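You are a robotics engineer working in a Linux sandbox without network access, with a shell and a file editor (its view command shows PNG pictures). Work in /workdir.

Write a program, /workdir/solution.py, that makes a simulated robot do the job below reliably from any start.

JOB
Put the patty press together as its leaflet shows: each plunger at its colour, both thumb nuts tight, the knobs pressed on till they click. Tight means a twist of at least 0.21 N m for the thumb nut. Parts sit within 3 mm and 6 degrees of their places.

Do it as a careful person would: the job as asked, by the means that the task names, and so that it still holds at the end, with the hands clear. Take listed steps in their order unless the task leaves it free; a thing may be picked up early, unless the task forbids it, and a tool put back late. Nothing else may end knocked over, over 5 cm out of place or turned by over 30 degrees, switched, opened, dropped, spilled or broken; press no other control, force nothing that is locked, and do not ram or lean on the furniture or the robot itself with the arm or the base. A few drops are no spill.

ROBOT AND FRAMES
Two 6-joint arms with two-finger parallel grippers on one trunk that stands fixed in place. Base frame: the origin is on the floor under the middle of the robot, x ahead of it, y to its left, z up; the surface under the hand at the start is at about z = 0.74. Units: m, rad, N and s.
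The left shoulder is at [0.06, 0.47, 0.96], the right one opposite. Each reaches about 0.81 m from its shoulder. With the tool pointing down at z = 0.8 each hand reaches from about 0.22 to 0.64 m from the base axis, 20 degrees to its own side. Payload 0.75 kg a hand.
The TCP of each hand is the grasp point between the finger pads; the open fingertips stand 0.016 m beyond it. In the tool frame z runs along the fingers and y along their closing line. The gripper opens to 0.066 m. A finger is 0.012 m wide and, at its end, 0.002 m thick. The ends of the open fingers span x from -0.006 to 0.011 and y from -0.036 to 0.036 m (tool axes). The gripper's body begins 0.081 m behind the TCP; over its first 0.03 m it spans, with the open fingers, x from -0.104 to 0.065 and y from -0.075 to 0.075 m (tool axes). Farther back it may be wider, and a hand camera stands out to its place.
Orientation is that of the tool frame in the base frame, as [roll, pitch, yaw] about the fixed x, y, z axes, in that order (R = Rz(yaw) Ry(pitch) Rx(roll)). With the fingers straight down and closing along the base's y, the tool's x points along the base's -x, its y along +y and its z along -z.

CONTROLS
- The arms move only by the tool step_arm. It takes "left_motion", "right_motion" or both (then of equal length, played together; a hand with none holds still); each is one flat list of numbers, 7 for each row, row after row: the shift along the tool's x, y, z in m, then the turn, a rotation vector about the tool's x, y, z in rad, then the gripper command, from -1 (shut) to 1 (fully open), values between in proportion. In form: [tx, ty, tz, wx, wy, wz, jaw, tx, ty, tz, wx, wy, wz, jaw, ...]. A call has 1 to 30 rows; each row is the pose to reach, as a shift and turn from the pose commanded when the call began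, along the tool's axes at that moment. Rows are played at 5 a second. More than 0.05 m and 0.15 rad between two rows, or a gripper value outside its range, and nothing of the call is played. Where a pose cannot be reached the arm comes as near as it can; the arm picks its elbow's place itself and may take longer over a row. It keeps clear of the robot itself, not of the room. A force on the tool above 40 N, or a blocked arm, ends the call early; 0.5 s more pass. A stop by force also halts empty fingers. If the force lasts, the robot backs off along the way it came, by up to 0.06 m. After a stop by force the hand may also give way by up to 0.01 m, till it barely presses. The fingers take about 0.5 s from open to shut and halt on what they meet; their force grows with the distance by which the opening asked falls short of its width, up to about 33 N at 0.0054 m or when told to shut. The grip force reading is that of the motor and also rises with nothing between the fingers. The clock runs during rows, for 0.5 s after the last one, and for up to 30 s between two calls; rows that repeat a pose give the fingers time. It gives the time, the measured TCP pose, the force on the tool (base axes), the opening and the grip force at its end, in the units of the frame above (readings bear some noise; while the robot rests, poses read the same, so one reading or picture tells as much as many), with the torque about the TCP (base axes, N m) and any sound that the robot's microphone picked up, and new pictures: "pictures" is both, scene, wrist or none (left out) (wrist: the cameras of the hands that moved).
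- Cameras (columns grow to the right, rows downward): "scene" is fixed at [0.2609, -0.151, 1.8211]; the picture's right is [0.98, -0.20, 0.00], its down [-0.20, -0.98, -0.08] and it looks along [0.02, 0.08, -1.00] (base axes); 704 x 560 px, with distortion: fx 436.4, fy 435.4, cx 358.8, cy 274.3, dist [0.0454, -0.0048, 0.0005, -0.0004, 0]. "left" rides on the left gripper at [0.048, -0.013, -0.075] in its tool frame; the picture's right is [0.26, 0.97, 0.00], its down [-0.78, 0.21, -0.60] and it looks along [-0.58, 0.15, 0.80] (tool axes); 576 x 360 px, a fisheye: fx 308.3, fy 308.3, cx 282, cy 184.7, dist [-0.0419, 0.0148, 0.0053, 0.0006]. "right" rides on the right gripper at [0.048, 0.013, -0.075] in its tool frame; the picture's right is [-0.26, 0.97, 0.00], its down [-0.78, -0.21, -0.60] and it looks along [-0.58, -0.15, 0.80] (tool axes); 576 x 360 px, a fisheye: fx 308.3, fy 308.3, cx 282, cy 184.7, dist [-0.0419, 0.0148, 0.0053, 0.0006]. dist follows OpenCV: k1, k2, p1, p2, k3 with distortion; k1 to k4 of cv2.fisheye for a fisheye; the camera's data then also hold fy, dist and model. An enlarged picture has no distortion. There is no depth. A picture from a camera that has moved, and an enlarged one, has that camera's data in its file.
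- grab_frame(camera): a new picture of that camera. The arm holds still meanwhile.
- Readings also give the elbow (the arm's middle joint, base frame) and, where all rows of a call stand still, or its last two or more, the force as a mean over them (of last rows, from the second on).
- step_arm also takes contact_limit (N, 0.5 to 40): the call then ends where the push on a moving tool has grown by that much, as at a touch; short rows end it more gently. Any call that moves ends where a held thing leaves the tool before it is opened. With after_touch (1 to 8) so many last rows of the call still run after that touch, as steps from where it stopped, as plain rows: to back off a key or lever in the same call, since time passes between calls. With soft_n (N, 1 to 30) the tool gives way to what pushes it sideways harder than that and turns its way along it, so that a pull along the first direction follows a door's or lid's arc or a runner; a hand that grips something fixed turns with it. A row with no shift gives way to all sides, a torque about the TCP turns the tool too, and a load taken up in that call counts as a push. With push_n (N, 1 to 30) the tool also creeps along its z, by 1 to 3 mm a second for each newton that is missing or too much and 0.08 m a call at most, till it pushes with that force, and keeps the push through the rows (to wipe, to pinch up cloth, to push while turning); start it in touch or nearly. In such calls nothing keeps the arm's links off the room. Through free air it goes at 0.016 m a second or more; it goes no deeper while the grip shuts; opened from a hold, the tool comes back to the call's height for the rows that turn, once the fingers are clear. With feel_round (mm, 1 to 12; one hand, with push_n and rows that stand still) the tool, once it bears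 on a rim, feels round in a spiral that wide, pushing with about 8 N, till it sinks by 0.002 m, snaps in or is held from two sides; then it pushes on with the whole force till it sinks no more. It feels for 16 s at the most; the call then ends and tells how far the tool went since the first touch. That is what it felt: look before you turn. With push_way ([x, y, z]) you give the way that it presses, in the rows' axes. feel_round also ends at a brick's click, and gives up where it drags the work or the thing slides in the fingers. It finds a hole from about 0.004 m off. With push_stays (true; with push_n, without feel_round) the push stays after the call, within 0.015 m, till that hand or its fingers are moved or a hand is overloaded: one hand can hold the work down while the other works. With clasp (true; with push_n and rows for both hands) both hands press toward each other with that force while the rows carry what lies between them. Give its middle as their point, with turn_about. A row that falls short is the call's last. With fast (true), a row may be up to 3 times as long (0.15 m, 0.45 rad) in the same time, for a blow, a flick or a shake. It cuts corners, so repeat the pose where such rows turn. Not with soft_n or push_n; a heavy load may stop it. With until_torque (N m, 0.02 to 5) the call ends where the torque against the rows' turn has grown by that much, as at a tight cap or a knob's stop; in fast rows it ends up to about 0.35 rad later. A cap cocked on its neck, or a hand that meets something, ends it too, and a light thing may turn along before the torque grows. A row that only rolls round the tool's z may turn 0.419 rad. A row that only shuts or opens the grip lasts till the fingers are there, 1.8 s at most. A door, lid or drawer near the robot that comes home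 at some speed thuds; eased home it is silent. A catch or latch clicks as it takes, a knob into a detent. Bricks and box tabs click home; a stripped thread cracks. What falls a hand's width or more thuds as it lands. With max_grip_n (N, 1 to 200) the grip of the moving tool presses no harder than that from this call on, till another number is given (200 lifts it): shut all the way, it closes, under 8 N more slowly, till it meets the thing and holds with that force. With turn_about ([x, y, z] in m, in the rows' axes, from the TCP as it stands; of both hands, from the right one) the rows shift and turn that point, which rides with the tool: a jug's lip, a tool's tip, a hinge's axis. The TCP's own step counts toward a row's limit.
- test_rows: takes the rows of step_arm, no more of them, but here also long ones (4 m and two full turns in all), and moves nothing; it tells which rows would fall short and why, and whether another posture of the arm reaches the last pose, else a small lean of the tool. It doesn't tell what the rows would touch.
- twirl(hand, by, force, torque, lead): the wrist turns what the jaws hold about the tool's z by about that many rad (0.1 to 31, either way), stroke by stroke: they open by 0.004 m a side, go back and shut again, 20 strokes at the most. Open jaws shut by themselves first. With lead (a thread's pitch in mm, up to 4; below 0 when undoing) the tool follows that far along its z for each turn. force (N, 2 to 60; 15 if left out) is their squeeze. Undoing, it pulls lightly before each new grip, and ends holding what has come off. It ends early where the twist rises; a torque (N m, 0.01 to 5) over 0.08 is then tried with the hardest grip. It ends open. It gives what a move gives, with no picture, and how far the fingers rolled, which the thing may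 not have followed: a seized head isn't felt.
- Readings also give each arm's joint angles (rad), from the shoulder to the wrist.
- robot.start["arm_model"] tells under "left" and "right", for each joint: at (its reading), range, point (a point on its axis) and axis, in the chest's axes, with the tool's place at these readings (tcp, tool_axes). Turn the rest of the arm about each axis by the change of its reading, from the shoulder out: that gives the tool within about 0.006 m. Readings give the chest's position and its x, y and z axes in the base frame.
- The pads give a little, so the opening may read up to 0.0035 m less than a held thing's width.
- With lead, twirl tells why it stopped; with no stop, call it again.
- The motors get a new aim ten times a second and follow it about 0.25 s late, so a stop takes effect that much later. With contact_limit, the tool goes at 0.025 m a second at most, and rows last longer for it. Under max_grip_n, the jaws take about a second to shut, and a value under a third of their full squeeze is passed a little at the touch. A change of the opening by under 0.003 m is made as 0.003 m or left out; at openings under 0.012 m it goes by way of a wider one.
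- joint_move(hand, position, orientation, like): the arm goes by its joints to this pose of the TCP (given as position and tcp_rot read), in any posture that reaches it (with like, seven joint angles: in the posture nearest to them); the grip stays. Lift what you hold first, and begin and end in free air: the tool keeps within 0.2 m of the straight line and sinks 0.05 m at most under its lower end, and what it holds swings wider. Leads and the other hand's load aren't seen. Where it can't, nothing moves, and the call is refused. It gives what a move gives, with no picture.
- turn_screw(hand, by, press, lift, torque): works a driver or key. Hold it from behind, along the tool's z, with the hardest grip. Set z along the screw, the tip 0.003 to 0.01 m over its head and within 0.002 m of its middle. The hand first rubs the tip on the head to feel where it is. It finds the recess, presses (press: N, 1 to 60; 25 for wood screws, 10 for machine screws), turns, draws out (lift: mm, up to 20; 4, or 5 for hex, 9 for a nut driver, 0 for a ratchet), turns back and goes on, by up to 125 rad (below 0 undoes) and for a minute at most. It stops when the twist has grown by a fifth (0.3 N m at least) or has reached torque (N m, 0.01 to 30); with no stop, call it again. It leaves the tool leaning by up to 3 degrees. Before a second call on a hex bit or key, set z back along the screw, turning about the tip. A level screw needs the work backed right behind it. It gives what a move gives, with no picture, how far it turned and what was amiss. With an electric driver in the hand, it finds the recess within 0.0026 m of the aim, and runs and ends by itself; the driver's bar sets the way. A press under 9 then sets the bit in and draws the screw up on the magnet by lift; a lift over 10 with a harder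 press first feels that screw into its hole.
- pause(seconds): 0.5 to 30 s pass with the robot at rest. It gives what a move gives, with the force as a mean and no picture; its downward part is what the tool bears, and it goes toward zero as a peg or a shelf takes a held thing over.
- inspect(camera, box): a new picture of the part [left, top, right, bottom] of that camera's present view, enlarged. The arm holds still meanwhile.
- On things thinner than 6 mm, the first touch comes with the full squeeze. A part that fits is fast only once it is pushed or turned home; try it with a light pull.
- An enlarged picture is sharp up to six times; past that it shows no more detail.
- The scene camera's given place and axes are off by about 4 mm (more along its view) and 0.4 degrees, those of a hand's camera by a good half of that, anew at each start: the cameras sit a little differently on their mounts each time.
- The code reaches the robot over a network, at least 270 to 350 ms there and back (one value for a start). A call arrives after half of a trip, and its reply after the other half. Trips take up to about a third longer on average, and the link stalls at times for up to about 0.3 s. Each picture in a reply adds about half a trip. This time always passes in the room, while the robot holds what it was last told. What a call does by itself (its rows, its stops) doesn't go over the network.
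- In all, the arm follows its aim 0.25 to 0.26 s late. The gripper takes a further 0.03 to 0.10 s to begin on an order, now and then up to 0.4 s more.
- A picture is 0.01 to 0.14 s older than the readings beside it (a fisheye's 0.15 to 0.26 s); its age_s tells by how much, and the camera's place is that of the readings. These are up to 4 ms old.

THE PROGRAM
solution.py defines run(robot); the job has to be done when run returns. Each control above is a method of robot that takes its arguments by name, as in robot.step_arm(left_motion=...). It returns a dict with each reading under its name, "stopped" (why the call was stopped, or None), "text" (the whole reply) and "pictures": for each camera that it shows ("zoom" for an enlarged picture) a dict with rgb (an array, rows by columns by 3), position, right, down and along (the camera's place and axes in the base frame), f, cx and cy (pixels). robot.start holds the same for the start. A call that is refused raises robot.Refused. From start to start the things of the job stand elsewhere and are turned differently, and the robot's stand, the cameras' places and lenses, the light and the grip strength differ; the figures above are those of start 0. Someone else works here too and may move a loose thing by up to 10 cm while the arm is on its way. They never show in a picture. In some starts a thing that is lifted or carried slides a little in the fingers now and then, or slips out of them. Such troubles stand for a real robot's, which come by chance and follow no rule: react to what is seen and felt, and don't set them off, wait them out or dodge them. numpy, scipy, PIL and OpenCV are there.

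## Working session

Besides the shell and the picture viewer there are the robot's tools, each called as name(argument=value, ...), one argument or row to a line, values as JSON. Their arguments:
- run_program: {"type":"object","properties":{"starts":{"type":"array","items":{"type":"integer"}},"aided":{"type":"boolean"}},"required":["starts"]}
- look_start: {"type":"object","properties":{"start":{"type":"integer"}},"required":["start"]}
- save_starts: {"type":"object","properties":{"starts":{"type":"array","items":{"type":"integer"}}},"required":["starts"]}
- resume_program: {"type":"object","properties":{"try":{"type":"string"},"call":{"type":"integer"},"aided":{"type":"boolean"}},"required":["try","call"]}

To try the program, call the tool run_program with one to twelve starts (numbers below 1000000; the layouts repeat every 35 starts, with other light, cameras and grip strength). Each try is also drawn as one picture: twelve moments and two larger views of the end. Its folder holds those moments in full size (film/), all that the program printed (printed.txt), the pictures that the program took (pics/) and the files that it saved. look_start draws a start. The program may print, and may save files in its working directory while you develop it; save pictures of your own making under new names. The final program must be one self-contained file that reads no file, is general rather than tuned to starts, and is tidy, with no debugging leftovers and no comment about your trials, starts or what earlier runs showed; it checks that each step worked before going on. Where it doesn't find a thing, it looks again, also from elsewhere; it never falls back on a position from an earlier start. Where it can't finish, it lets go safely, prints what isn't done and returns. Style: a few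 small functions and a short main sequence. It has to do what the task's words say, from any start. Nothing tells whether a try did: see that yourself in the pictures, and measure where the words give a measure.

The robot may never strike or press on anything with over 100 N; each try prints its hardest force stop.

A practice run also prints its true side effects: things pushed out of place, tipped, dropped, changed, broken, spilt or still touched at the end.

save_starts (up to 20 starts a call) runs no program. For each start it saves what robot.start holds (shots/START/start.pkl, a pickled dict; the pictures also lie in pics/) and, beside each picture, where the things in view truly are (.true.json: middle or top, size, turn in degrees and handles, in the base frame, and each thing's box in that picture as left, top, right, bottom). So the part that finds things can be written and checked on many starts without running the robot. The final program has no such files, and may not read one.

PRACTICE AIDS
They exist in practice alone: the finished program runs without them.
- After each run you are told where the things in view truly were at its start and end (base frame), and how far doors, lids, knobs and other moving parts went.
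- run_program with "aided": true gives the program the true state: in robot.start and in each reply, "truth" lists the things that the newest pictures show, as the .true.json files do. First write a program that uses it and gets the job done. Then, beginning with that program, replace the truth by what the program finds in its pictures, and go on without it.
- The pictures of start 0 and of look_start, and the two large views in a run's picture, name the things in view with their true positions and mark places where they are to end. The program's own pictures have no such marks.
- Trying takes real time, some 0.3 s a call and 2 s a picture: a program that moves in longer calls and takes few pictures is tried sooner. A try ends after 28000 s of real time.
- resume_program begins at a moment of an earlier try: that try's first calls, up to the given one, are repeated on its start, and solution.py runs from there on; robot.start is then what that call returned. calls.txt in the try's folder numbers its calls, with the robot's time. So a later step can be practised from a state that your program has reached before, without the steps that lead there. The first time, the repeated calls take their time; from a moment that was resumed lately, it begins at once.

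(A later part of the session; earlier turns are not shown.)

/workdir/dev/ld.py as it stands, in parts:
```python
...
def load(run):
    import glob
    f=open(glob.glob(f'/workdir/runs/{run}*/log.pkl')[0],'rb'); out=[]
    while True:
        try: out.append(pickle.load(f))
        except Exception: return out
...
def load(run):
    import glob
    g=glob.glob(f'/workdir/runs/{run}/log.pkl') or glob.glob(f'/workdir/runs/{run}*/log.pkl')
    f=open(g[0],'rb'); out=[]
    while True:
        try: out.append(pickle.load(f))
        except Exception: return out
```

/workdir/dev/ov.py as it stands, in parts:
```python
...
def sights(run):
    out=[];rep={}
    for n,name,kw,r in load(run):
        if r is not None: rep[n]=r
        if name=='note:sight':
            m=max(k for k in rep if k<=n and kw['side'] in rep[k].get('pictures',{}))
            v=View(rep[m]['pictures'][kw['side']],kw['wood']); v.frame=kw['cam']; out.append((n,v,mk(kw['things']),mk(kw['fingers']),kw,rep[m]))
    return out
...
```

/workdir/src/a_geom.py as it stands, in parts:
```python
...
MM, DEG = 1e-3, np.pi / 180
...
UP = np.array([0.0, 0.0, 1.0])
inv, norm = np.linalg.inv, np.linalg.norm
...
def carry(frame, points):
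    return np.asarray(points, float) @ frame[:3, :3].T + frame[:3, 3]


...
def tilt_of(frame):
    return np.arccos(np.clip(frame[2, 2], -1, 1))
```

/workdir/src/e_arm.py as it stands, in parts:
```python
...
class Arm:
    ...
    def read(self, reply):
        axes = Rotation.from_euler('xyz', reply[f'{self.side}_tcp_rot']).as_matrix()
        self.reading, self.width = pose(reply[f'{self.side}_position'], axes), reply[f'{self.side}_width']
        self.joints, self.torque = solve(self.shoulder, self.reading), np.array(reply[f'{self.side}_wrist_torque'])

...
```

```bash
cd /workdir/dev; rm -rf /tmp/src_v3i; cp -r ../src /tmp/src_v3i; awk '$1>=70 && $1<=135' ../runs/044_start212/log.txt | grep -v 'route\|mount' | cut -c1-170; cat ov.py | head -40
```

```text
75 survey kept 17
75 survey 17 [0.52 -0.09 0.74] []
75 plan disc 4.98 [[left 24.00 24.00 [0.85 -2.13] [0.69 -2.39]]] 
77 locate left 0.72 392 [-5.25 1.77 -3.02 1.02 0.66 -0.76] [0.20 0.18 0.33 0.19 0.17 0.10]
77 refit disc 1.00 [-0.03 0.02 0.00 0.00 0.00 0.00] 87
78 locate left 0.94 283 [2.59 -0.45 1.40 0.22 0.01 -0.13] [0.13 0.13 0.27 0.17 0.16 0.09]
78 refit disc 1.00 [-0.00 0.01 0.00 0.00 0.00 0.00] 101
80 align 1 [[-0.54 -0.19 -0.19 0.10 2.07 4.12]] [0.39]
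81 descent [[-0.60 -0.33 -2.88]]
83 align 1 [[-0.81 -0.43 1.43 -1.48 1.39 0.91]] [-0.72]
84 closed [45.80]
85 OFF 6.50 False
86 grip disc 0.83 [120] [0.91 -0.16 1.55 -0.45 -0.11 0.05]
86 locate left 0.85 646 [-0.27 -0.49 0.86 -0.08 -0.28 0.26] [0.17 0.14 0.17 0.10 0.10 0.04]
87 grip disc 0.83 [120] [-0.19 -0.24 -0.02 0.05 0.01 0.07]
87 locate left 0.84 554 [-0.29 0.01 0.09 0.09 0.04 -0.03] [0.13 0.11 0.16 0.08 0.09 0.04]
88 align 0 [[-0.10 0.01 1.77 -3.27 3.08 -2.34]] [0.34]
89 lower 5.00 [[0.95 -1.33 7.47]]
90 lower -1.50 [[1.04 -1.72 7.21]]
91 wiggle 7.21 [[-0.41 -0.28 6.76]]
92 lower 3.76 [[0.53 -1.41 7.23]]
93 lower -1.50 [[1.45 -1.55 7.43]]
94 grip disc 0.84 [120] [-0.05 0.13 -0.22 0.16 0.05 0.05]
94 locate left 0.85 565 [1.26 -0.74 0.39 -0.16 -0.21 0.11] [0.13 0.11 0.16 0.08 0.08 0.04]
95 grip disc 0.82 [120] [-0.02 0.22 -0.30 -0.02 -0.02 0.04]
95 locate left 0.83 551 [-0.15 0.08 -0.02 0.01 -0.03 -0.03] [0.13 0.12 0.16 0.08 0.08 0.04]
97 align 1 [[0.04 -0.38 1.65 0.29 0.98 -0.64]] [0.90]
98 lower 4.43 [[0.70 -0.46 6.90]]
99 lower -1.50 [[1.98 -1.77 7.24]]
100 wiggle 7.24 [[0.93 -0.01 6.77]]
101 lower 3.77 [[1.02 -0.20 7.17]]
102 lower -1.50 [[2.28 -1.42 7.31]]
103 grip disc 0.83 [120] [0.05 -0.29 0.71 -0.16 -0.02 0.05]
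103 locate left 0.84 577 [-0.40 0.33 -0.38 0.03 0.06 -0.00] [0.13 0.11 0.16 0.07 0.08 0.04]
104 grip disc 0.84 [120] [0.49 -0.01 -0.40 0.06 0.01 0.07]
104 locate left 0.83 544 [-1.05 -0.25 -0.02 -0.05 0.18 0.02] [0.12 0.12 0.15 0.07 0.08 0.04]
109 align 4 [[-0.14 -0.33 -0.82 -3.43 2.54 1.23]] [1.32]
110 lower 4.31 [[1.21 -1.64 10.47]]
111 wiggle 10.47 [[-1.39 0.67 8.43]]
112 lower 5.43 [[0.11 -1.01 7.07]]
113 lower -1.50 [[1.18 -2.39 7.22]]
114 grip disc 0.84 [120] [-0.55 0.38 -0.17 -0.12 -0.03 0.04]
114 locate left 0.85 575 [1.45 -0.44 2.17 -0.02 -0.20 -0.08] [0.13 0.11 0.17 0.07 0.08 0.04]
115 grip disc 0.84 [120] [0.18 -0.14 0.04 -0.07 -0.02 0.06]
115 locate left 0.86 549 [-1.68 0.25 -1.93 0.03 0.31 0.06] [0.13 0.12 0.17 0.08 0.08 0.04]
120 align 4 [[0.53 -1.00 -0.70 -3.23 0.90 0.64]] [0.35]
121 lower 4.22 [[0.30 -0.62 7.35]]
122 lower -1.50 [[1.20 -0.59 7.17]]
123 wiggle 7.17 [[-0.24 0.59 6.06]]
124 lower 3.06 [[0.67 -0.35 6.58]]
125 lower -1.50 [[0.85 -0.55 6.90]]
126 grip disc 0.84 [120] [-0.15 0.02 -0.05 0.15 0.02 0.05]
126 locate left 0.86 557 [1.32 0.34 -0.39 0.02 -0.22 0.06] [0.12 0.11 0.17 0.07 0.08 0.04]
127 grip disc 0.83 [120] [0.09 -0.33 -0.03 0.08 0.01 0.05]
127 locate left 0.83 536 [-0.33 0.23 0.26 0.03 0.00 -0.10] [0.12 0.12 0.16 0.07 0.08 0.04]
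132 align 4 [[0.73 -1.87 3.31 -7.16 -2.28 -0.37]] [-0.08]
133 lower 3.90 [[1.55 -0.65 6.78]]
134 lower -1.50 [[2.47 -1.74 7.01]]
135 wiggle 7.01 [[-0.01 1.39 6.72]]
# ov.py run cols scale n1 n2 ... : overlays of the sights at these calls
import sys,os; os.chdir('/workdir/dev')
exec(open('lib.py').read())
def mk(ts):
    out=[]
    for k,t,f,l,fit in ts: p=Part(k,t,f,l); p.fitted=fit; out.append(p)
    return out
def sights(run):
    out=[];rep={}
    for n,name,kw,r in load(run):
        if r is not None: rep[n]=r
        if name=='note:sight':
            m=max(k for k in rep if k<=n and kw['side'] in rep[k].get('pictures',{}))
            v=View(rep[m]['pictures'][kw['side']],kw['wood']); v.frame=kw['cam']; out.append((n,v,mk(kw['things']),mk(kw['fingers']),kw,rep[m]))
    return out
if __name__=='__main__':
    run,cols,scale=sys.argv[1],int(sys.argv[2]),float(sys.argv[3]); want=[int(x) for x in sys.argv[4:]]
    ims=[]
    for n,v,ts,fs,kw,r in sights(run):
        if n in want:
            im=draw(v,ts,ts+fs,scale); cv2.putText(im,str(n),(5,20),0,.7,(255,255,255),2); ims.append(im)
    mont(ims,cols)
```

```bash
cd /workdir/dev; export OMP_NUM_THREADS=1; awk '$1>=136 && $1<=300' ../runs/044_start212/log.txt | grep 'lower\|wiggle\|placed\|plan\|MISSED' | cut -c1-110 | awk '{printf "%s%s",$0,(NR%3?"  |  ":"\n")}'; echo; echo 041; awk '$1>=75 && $1<=260' ../runs/041_start212/log.txt | grep 'lower -1\|wiggle\|placed\|plan\|MISSED' | cut -c1-110 | awk '{printf "%s%s",$0,(NR%3?"  |  ":"\n")}'; python ov.py 044_start212 2 1.5 86 87 94 95
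```

```text
136 lower 3.72 [[1.33 -1.29 6.83]]  |  137 lower -1.50 [[0.99 -0.90 6.92]]  |  145 lower 3.92 [[-0.34 -0.29 7.49]]
146 lower -1.50 [[0.73 -1.52 7.22]]  |  147 wiggle 7.22 [[-2.14 1.09 6.53]]  |  148 lower 3.53 [[0.47 -1.39 7.18]]
149 lower -1.50 [[0.67 -1.69 7.42]]  |  157 lower 4.42 [[-0.02 0.46 5.08]]  |  158 lower -1.50 [[0.83 -0.70 3.51]]
159 wiggle 3.51 [[0.54 -0.86 3.48]]  |  160 lower -1.50 [[-0.13 -0.97 3.70]]  |  164 lower -1.50 [[1.46 -0.51 7.88]]
165 wiggle 7.88 [[0.29 1.21 6.42]]  |  166 lower 3.42 [[0.93 0.82 6.70]]  |  167 lower -1.50 [[0.93 0.74 6.85]]
175 lower 3.85 [[1.70 0.12 6.95]]  |  176 lower -1.50 [[1.87 -0.04 7.18]]  |  177 wiggle 7.18 [[1.81 0.63 6.82]]
178 lower 3.82 [[2.13 0.57 6.81]]  |  179 lower -1.50 [[2.16 0.46 6.81]]  |  186 lower 3.81 [[0.88 0.04 9.04]]
187 wiggle 9.04 [[-0.83 0.99 9.03]]  |  188 lower 6.03 [[0.37 -0.79 9.09]]  |  189 lower 2.03 [[0.28 -0.95 9.43]]
195 lower 6.43 [[1.06 -1.73 15.09]]  |  196 wiggle 15.09 [[-1.30 1.87 8.36]]  |  197 lower 5.36 [[0.04 -0.11 7.34]]
198 lower -1.50 [[3.10 -1.72 8.36]]  |  203 lower 5.36 [[0.50 0.10 7.89]]  |  204 lower -1.50 [[2.25 -1.16 8.22]]
205 wiggle 8.22 [[1.02 2.32 7.60]]  |  206 lower 4.60 [[1.37 -0.01 8.18]]  |  207 lower -1.50 [[2.16 -1.40 8.54]]
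208 MISSED the disc does not go on   |  212 lower 2.00 [[1.04 0.60 2.66]]  |  213 lower -1.00 [[1.39 0.08 2.89]]
214 lower -4.00 [[2.39 0.02 2.51]]  |  227 plan disc 5.82 [[left 24.00 24.00 [0.84 -2.12] [0.70 -2.38]]]   |  235 MISSED stopped in row 6 (left hand): the held thing left the tool; the commanded pose is now the measured 
249 plan disc 6.86 [[left 24.00 24.00 [0.88 -2.12] [0.71 -2.39]]]   |  261 lower 5.00 [[-0.01 -0.29 7.13]]  |  262 lower -1.50 [[0.69 -2.81 5.27]]
263 wiggle 5.27 [[-0.97 1.31 2.12]]  |  264 lower -1.50 [[0.02 0.19 0.83]]  |  266 placed disc [0.00 0.00 0.83] 1.00 true [0.52, -0.009, 0.761] tilt 0 yaw 160.0
266 plan disc 0.43 [[right 12.00 12.00 [0.86 -0.84] [0.86 -0.64]]]   |  291 lower 5.00 [[1.94 -0.05 6.66]]  |  292 lower -1.50 [[1.44 0.05 5.56]]
293 wiggle 5.56 [[-0.63 -0.68 1.22]]  |  294 lower -1.50 [[0.82 -0.11 0.55]]  |  296 placed disc [0.00 0.00 0.55] 0.96 true [0.521, -0.074, 0.761] tilt 0 yaw 106.0
296 plan disc 0.00 [[right 0.00 0.00 [1.64 2.41] [0.90 2.42]]]   |  
041
75 plan disc 6.75 [[left 28.00 28.00 [0.90 -2.05] [0.87 -2.54]]]   |  92 wiggle 9.08 [[0.07 0.92 4.23]]  |  93 lower -1.50 [[1.68 0.02 4.47]]
101 lower -1.50 [[1.23 -0.29 4.61]]  |  102 wiggle 4.61 [[1.19 0.49 3.98]]  |  103 lower -1.50 [[2.13 0.08 4.17]]
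108 lower -1.50 [[0.92 -0.50 4.14]]  |  109 wiggle 4.14 [[0.83 -0.34 4.18]]  |  110 lower -1.50 [[0.93 -0.44 4.18]]
114 lower -1.50 [[1.40 -0.63 7.10]]  |  115 wiggle 7.10 [[0.00 2.36 3.90]]  |  116 lower -1.50 [[0.79 1.30 4.63]]
121 wiggle 8.22 [[2.03 1.27 4.03]]  |  122 lower -1.50 [[2.22 1.08 4.02]]  |  128 lower -1.50 [[-0.39 -0.32 4.72]]
129 wiggle 4.72 [[-0.97 0.05 4.29]]  |  130 lower -1.50 [[-0.28 -0.68 5.12]]  |  139 wiggle 6.12 [[0.49 -0.84 6.22]]
141 lower -1.50 [[1.30 -2.07 4.08]]  |  145 lower -1.50 [[0.57 -0.93 6.91]]  |  146 wiggle 6.91 [[-0.55 1.80 5.26]]
153 lower -1.50 [[2.69 -0.83 2.83]]  |  155 placed disc [-2.45 0.73 2.81] 0.94 true [0.519, -0.009, 0.761] tilt 0 yaw 167.0  |  155 plan disc 0.46 [[right 12.00 12.00 [0.85 -0.84] [0.86 -0.64]]] 
175 lower -1.50 [[-0.32 -0.96 -1.82]]  |  177 placed disc [0.00 0.00 -1.82] 0.94 true [0.521, -0.074, 0.761] tilt 0 yaw 106.0  |  177 plan disc 0.00 [[right 0.00 0.00 [1.66 2.41] [0.90 2.42]]] 
195 lower -1.50 [[1.03 0.36 1.37]]  |  197 placed disc [0.00 0.00 1.37] 1.00 true [0.52, -0.141, 0.761] tilt 0 yaw 173.0  |  208 plan ring 7.77 [[left 48.00 48.00 [0.74 0.95] [0.90 -0.95]]] 
229 lower -1.50 [[0.82 -0.51 -0.16]]  |  231 placed ring [0.00 -0.00 -0.16] 0.71 true [0.521, -0.076, 0.775] tilt 0 yaw -128.0  |  231 plan ring 2.30 [[left 0.00 0.00 [1.70 1.95] [1.54 1.95]]] relay
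243 lower -1.00 [[-0.02 -0.29 0.02]]  |  247 placed ring [0.00 0.00 0.00] 0.91 true [0.326, 0.072, 0.761] tilt 0 yaw 72.0  |  258 plan ring 2.32 [[left 28.00 28.00 [1.48 -2.36] [0.77 -2.34]]] 
```

View /workdir/pics/a.png

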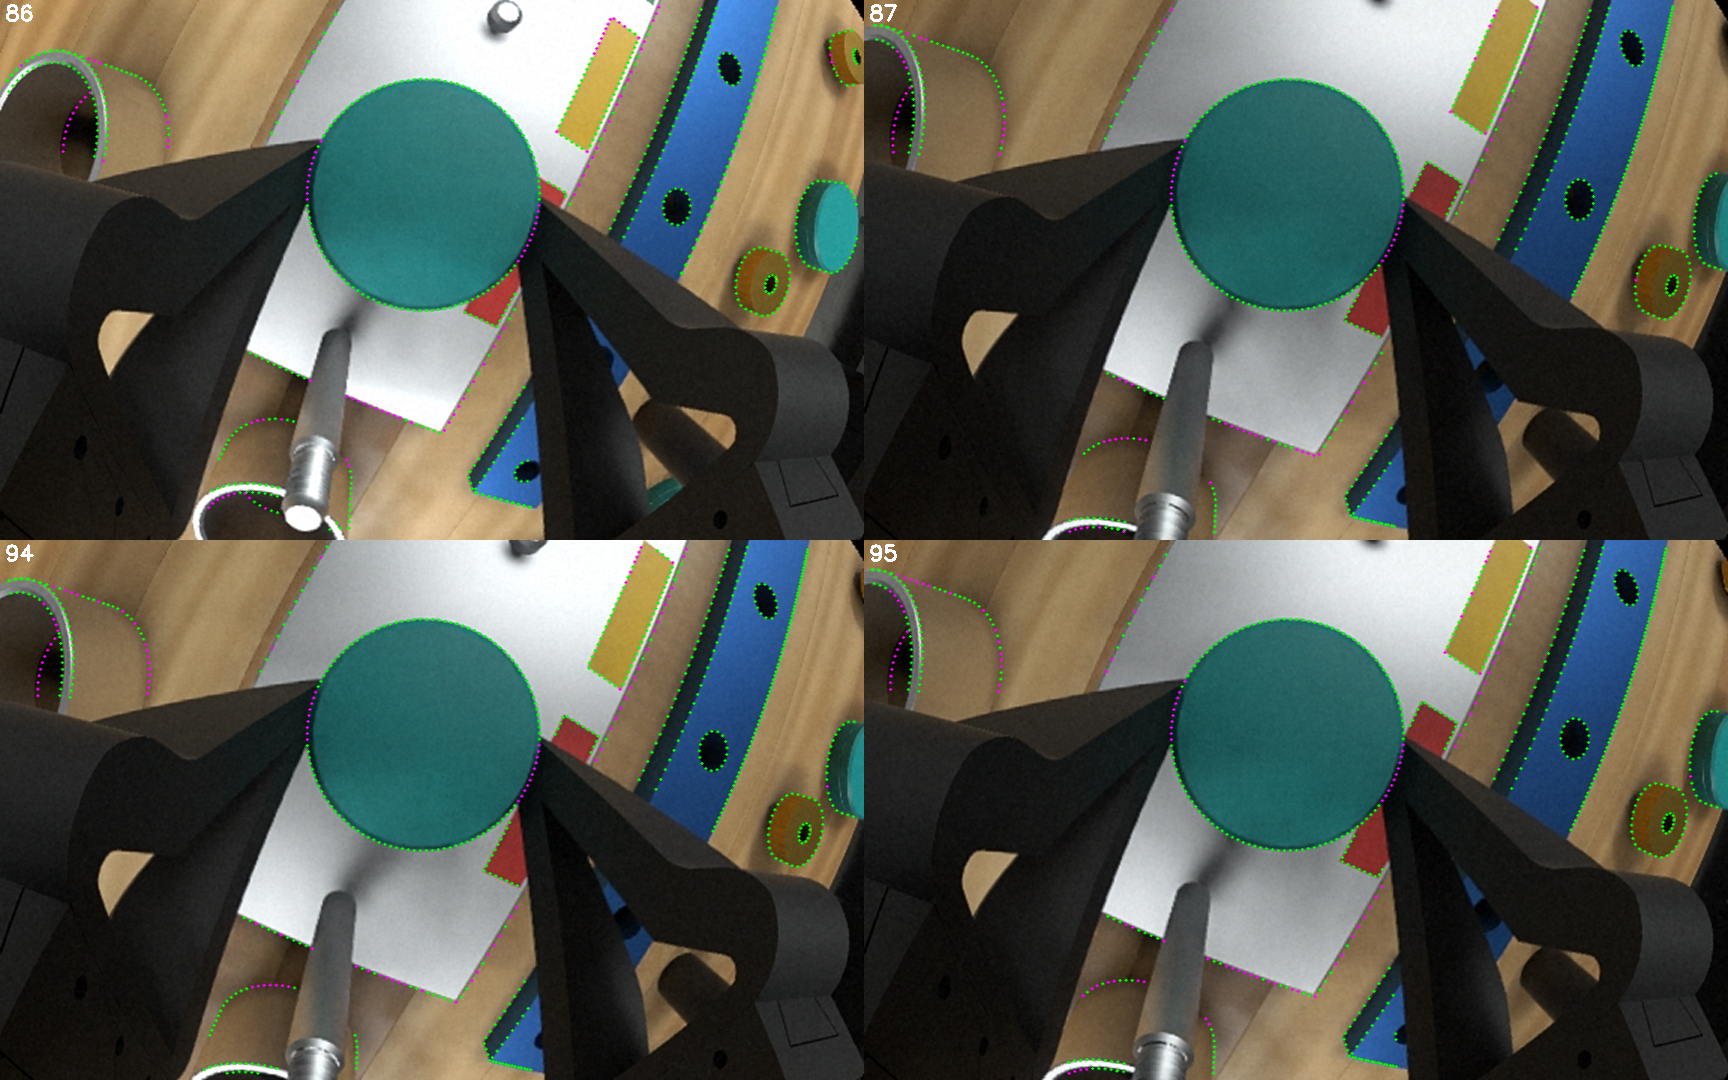

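```bash
cd /workdir/dev; export OMP_NUM_THREADS=1; cat > tmp2.py <<'E'
exec(open('ov.py').read().split("if __name__")[0])
run=sys.argv[1]; lo,hi=int(sys.argv[2]),int(sys.argv[3]); peg=np.array([.52,-.009,.7615])
for n,v,ts,fs,kw,r in sights(run):
    if lo<=n<=hi and kw['held'] is not None:
        d=ts[kw['held']]; fr=kw['tool']@kw['grip']; mid=carry(fr,7.5*MM*UP); goal=carry(ts[0].frame,(0,.066,.0215))
        T=[t for t in r['truth'] if 'disc' in t['name']]; t=min(T,key=lambda t:norm(np.array(t['centre'])-peg))
        print(n,'believed',((mid-goal)*1e3).round(1),'true',((t['centre']-peg)*1e3).round(1),'err',((mid-goal-t['centre']+peg)*1e3).round(1),'tilt',t['tilt'],round(tilt_of(fr)/DEG,1))
print(ts[0].frame.round(4))
for n,name,kw,r in load(run):
    if name=='note:map': 
        print([(k,f[:2,3].round(4).tolist()) for k,t,f,l,fit in kw['things']]); break
E
python tmp2.py 044_start212 84 265; cat ../src/g_sight.py
```

```text
86 believed [ 1.6 -2.5 37.4] true [ 1.  -3.  36.5] err [0.6 0.5 0.9] tilt 1 1.0
87 believed [ 0.1  0.6 15.3] true [ 0.   0.  14.5] err [0.1 0.6 0.8] tilt 0 0.4
94 believed [ 3.4 -1.8 18.2] true [ 2.  -1.  17.5] err [ 1.4 -0.8  0.7] tilt 0 0.6
95 believed [-0.5 -0.  16. ] true [-2.   0.  15.5] err [ 1.5 -0.   0.5] tilt 0 0.1
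103 believed [ 2.1 -2.5 20.8] true [ 1.  -2.  20.5] err [ 1.1 -0.5  0.3] tilt 1 0.9
104 believed [-0.   1.1 13.4] true [ 0.   1.  13.5] err [-0.   0.1 -0.1] tilt 1 0.5
114 believed [ 2.  -2.1 20.4] true [ 1.  -2.  17.5] err [ 1.  -0.1  2.9] tilt 0 0.9
115 believed [ 1.  -1.2 16.3] true [ 1.  -1.  15.5] err [-0.  -0.2  0.8] tilt 0 0.2
126 believed [ 1.5 -2.1 18.3] true [ 1.  -2.  18.5] err [ 0.5 -0.1 -0.2] tilt 0 0.3
127 believed [-0.2 -0.2 12.8] true [-1.   0.  12.5] err [ 0.8 -0.2  0.3] tilt 0 0.1
138 believed [-0.3 -1.7 16.7] true [-1.  -2.  15.5] err [0.7 0.3 1.2] tilt 0 0.5
139 believed [ 0.1  0.3 15.3] true [ 0.   0.  14.5] err [0.1 0.3 0.8] tilt 0 0.1
150 believed [ 1.5 -1.8 16.8] true [ 1.  -2.  16.5] err [0.5 0.2 0.3] tilt 0 0.7
151 believed [ 1.7  0.1 13.7] true [ 1.   0.  16.5] err [ 0.7  0.1 -2.8] tilt 0 0.2
161 believed [ 0.1  1.7 18.1] true [-1.   2.  18.5] err [ 1.1 -0.3 -0.4] tilt 0 0.3
162 believed [-1.3 -1.5 10.5] true [-2.  -1.   9.5] err [ 0.7 -0.5  1. ] tilt 1 0.3
168 believed [ 1.  -2.2 16.4] true [ 0.  -2.  15.5] err [ 1.  -0.2  0.9] tilt 1 0.8
169 believed [ 0.3  0.5 12.2] true [ 0.   0.  11.5] err [0.3 0.5 0.7] tilt 1 0.6
180 believed [-0.7  3.6 12. ] true [-2.   4.  11.5] err [ 1.3 -0.4  0.5] tilt 1 0.9
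181 believed [-0.1  0.7 12.8] true [ 0.   1.  11.5] err [-0.1 -0.3  1.3] tilt 0 0.4
190 believed [ 2.5 -2.4 16.8] true [ 2.  -2.  16.5] err [ 0.5 -0.4  0.3] tilt 0 0.2
191 believed [ 0.1 -0.7 14.2] true [-1.  -1.  13.5] err [1.1 0.3 0.7] tilt 0 0.2
199 believed [ 5.2 -0.3 23.6] true [ 5.   0.  23.5] err [ 0.2 -0.3  0.1] tilt 1 1.3
200 believed [-0.6  0.6 14.7] true [-1.   1.  14.5] err [ 0.4 -0.4  0.2] tilt 0 0.1
210 believed [ 97.6 162.2   9.2] true [ 96.  161.    6.5] err [1.6 1.2 2.7] tilt 0 0.2
258 believed [ 3.1 -0.9 25.5] true [ 3.  -1.  24.5] err [0.1 0.1 1. ] tilt 3 1.1
259 believed [-1.2  0.7 14.4] true [-1.   0.  13.5] err [-0.2  0.7  0.9] tilt 2 0.5
[[ 1.     -0.003   0.      0.5214]
 [ 0.003   1.      0.     -0.0868]
 [ 0.      0.      1.      0.74  ]
 [ 0.      0.      0.      1.    ]]
[('base', [0.5214, -0.0868]), ('bar', [0.4323, -0.0654]), ('disc', [0.6167, 0.1383]), ('disc', [0.5012, 0.234]), ('disc', [0.359, 0.2529]), ('ring', [0.5168, 0.102]), ('ring', [0.6333, 0.0082]), ('ring', [0.374, 0.14]), ('spacer', [0.378, 0.015]), ('spacer', [0.6293, -0.1433]), ('plunger', [0.5085, -0.286]), ('plunger', [0.4194, -0.2902]), ('plunger', [0.6348, -0.2453]), ('knob', [0.3497, -0.3926]), ('knob', [0.433, -0.3767]), ('knob', [0.5735, -0.3832]), ('nut', [0.3652, -0.0653]), ('nut', [0.352, -0.2088])]
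# ---------------------------------------------------------------- what a hand's camera tells

DRIFT = np.diag(np.square([0.002, 0.002, 0.002, 0.005, 0.005, 0.005] + [0.002] * 3))
SLIDE = np.array([2.5 * MM, 0.7 * MM, 2.5 * MM, 0.7 * DEG, 3 * DEG, 0.7 * DEG])
REACHES = ((3, 2, 2), (6, 4, 3, 2), (13, 8, 5, 3, 2))
TURNED = grid(0, 0, 0, *[(8 * DEG, 1.33 * DEG)] * 3)


class Sight:
    """A hand camera's picture, tied to the arm's belief of where its tool is."""

    def __init__(self, arm, picture):
        self.arm, self.picture, self.located = arm, View(picture, arm.wood), False
        self.mount, arm.wood = inv(arm.reading) @ self.picture.frame, self.picture.wood

    @property
    def view(self):
        shift = np.median([np.zeros(3), *self.arm.lens_shifts, *self.arm.lens_shifts], axis=0)
        self.picture.frame = self.arm.tool @ shifted(self.mount, shift)
        return self.picture

    def hiders(self):
        arm = self.arm
        if arm.held:
            arm.held.frame = arm.tool @ arm.grip
        return arm.fingers(arm.tool, arm.width)

    def find_mount(self):
        """Learns from the fingertips how far the camera sits off its nominal place."""
        tool, fingers = self.arm.tool, self.hiders()
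        tips = [Part('tip', 'black', finger.frame) for finger in fingers]
        fit = Fit([self.view], tips, [], tool[:3, 3], [2 * MM] * 3 + [0] * 3, (12, 8, 5, 3, 2))
        if fit.support.min() > 0.5:
            self.arm.lens_shifts.append((inv(fit.motion @ tool) @ self.view.frame - self.mount)[:3, 3])
        log('mount', fit.support, (inv(fit.motion @ tool) @ self.view.frame - self.mount)[:3, 3] * 1e3)  # dev

    def find_grip(self):
        """Measures how the held part sits in the fingers, through which it may have slid down; tells if it was seen."""
        def trial(drop, reaches):
            guess = part.at(shifted(part.frame, -drop * UP))
            fit = Fit([self.view], [guess], fingers + [guess], carry(arm.tool, PINCH), spread, reaches)
            score = fit.support @ fit.seen / (fit.seen.sum() + 30) - 0.01 * fit.amounts @ fit.amounts - 0.04 * (drop > 0)
            return score, fit, fit.motion @ guess.frame
        arm, part = self.arm, self.arm.held
        spread = np.kron(np.eye(2), arm.tool[:3, :3]) * SLIDE
        before = arm.grip
        for drops in (np.arange(0, arm.slack + 4 * MM, 4 * MM), [0]):
            fingers = self.hiders()
            _, fit, frame = max((trial(*way) for way in product(drops, REACHES)), key=lambda entry: entry[0])
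            arm.grip = inv(arm.tool) @ frame
        log('grip', str(part), fit.quality, fit.seen, gap(arm.tool @ before, arm.tool @ arm.grip) * ([1e3] * 3 + [1 / DEG] * 3))  # dev
        if fit.quality < 0.4:
            arm.grip = before
        return fit.quality >= 0.4

    def correct(self, motion):
        """Shares a motion of the map in the picture out among the arm's errors; gives their gain."""
        arm, seen = self.arm, inv(motion) @ self.arm.tool
        for _ in range(2):
            slopes = self.slopes()
            gain = arm.doubt @ slopes.T @ inv(slopes @ arm.doubt @ slopes.T)
            arm.error = arm.error + gain @ gap(arm.tool, seen)
        return gain

    def slopes(self):
        return np.c_[jacobian(self.arm.shoulder, self.arm.joints + self.arm.error[:6]), np.eye(6)[:, :3]]

    def locate(self, things, wide=False):
        """Corrects the arm's error so that the map lies on the picture; tells if it does."""
        arm, marks = self.arm, [thing for thing in things if thing is not self.arm.held]
        before = arm.error
        tool = arm.tool  # dev
        moved = 1.0 if arm.seen_at is None else min(1.0, 0.05 + norm(arm.joints - arm.seen_at))
        arm.doubt = arm.doubt + moved * DRIFT
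        if wide:
            self.correct(best_guess(self.view, marks, self.hiders() + things, self.view.eye, TURNED))
        for reaches in ((14, 8, 5), (4, 2, 2)):
            prior = self.slopes() @ arm.doubt @ self.slopes().T
            fit = Fit([self.view], marks, self.hiders() + things, arm.tool[:3, 3], np.linalg.cholesky(prior), reaches)
            gain = self.correct(fit.motion)
        log('locate', arm.side, fit.quality, fit.seen.sum(), gap(tool, arm.tool) * ([1e3] * 3 + [1 / DEG] * 3), np.sqrt(np.diag(fit.doubt)) * ([1e3] * 3 + [1 / DEG] * 3))  # dev
        self.located = fit.quality >= 0.35
        if self.located:
            kept = np.eye(9) - gain @ self.slopes()
            arm.doubt, arm.seen_at = kept @ arm.doubt @ kept.T + gain @ fit.doubt @ gain.T, arm.joints
        else:
            arm.error = before
        return self.located

    def refit(self, part, things):
        """Moves a part's place on the map to where the picture shows it; tells how well its border, or else its top, was seen."""
        before = part.frame
        fit = settle([self.view], part, self.hiders() + things, (10, 6, 3, 2))
        log('refit', str(part), fit.quality, gap(before, part.frame) * ([1e3] * 3 + [1 / DEG] * 3), fit.seen.sum())  # dev
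        if fit.quality < 0.4:
            part.frame = before
        if fit.seen.sum() >= FEW:
            return fit.quality
        top = self.view.project(carry(before, [[part.height * UP]]))
        return (self.view.sample(top, self.view.likeness(part.tone)) * self.view.covers(top)).item()
```

```bash
cd /workdir; ls; wc -l src/*; cat dev/build.sh
```

```text
dev
pics
runs
shots
solution.py
src
start0
   76 src/a_geom.py
  159 src/b_shapes.py
  228 src/c_vision.py
  216 src/d_survey.py
  237 src/e_arm.py
  155 src/f_plan.py
  100 src/g_sight.py
  261 src/h_bench.py
  306 src/i_job.py
 1738 total
#!/bin/bash
# build.sh dev|final [extra file]
cd /workdir
if [ "$1" = final ]; then
python - <<'PY'
import glob,re
s='\n\n'.join(open(f).read().strip('\n')+'\n' for f in sorted(glob.glob('/workdir/src/[a-y]_*.py')))
s=''.join(l for l in s.splitlines(True) if not l.rstrip().endswith('# dev'))
open('/workdir/solution.py','w').write(s)
PY
else cat src/[a-y]_*.py dev/rec.py $2 > solution.py; fi
python -c "exec(open('/workdir/solution.py').read())"
```

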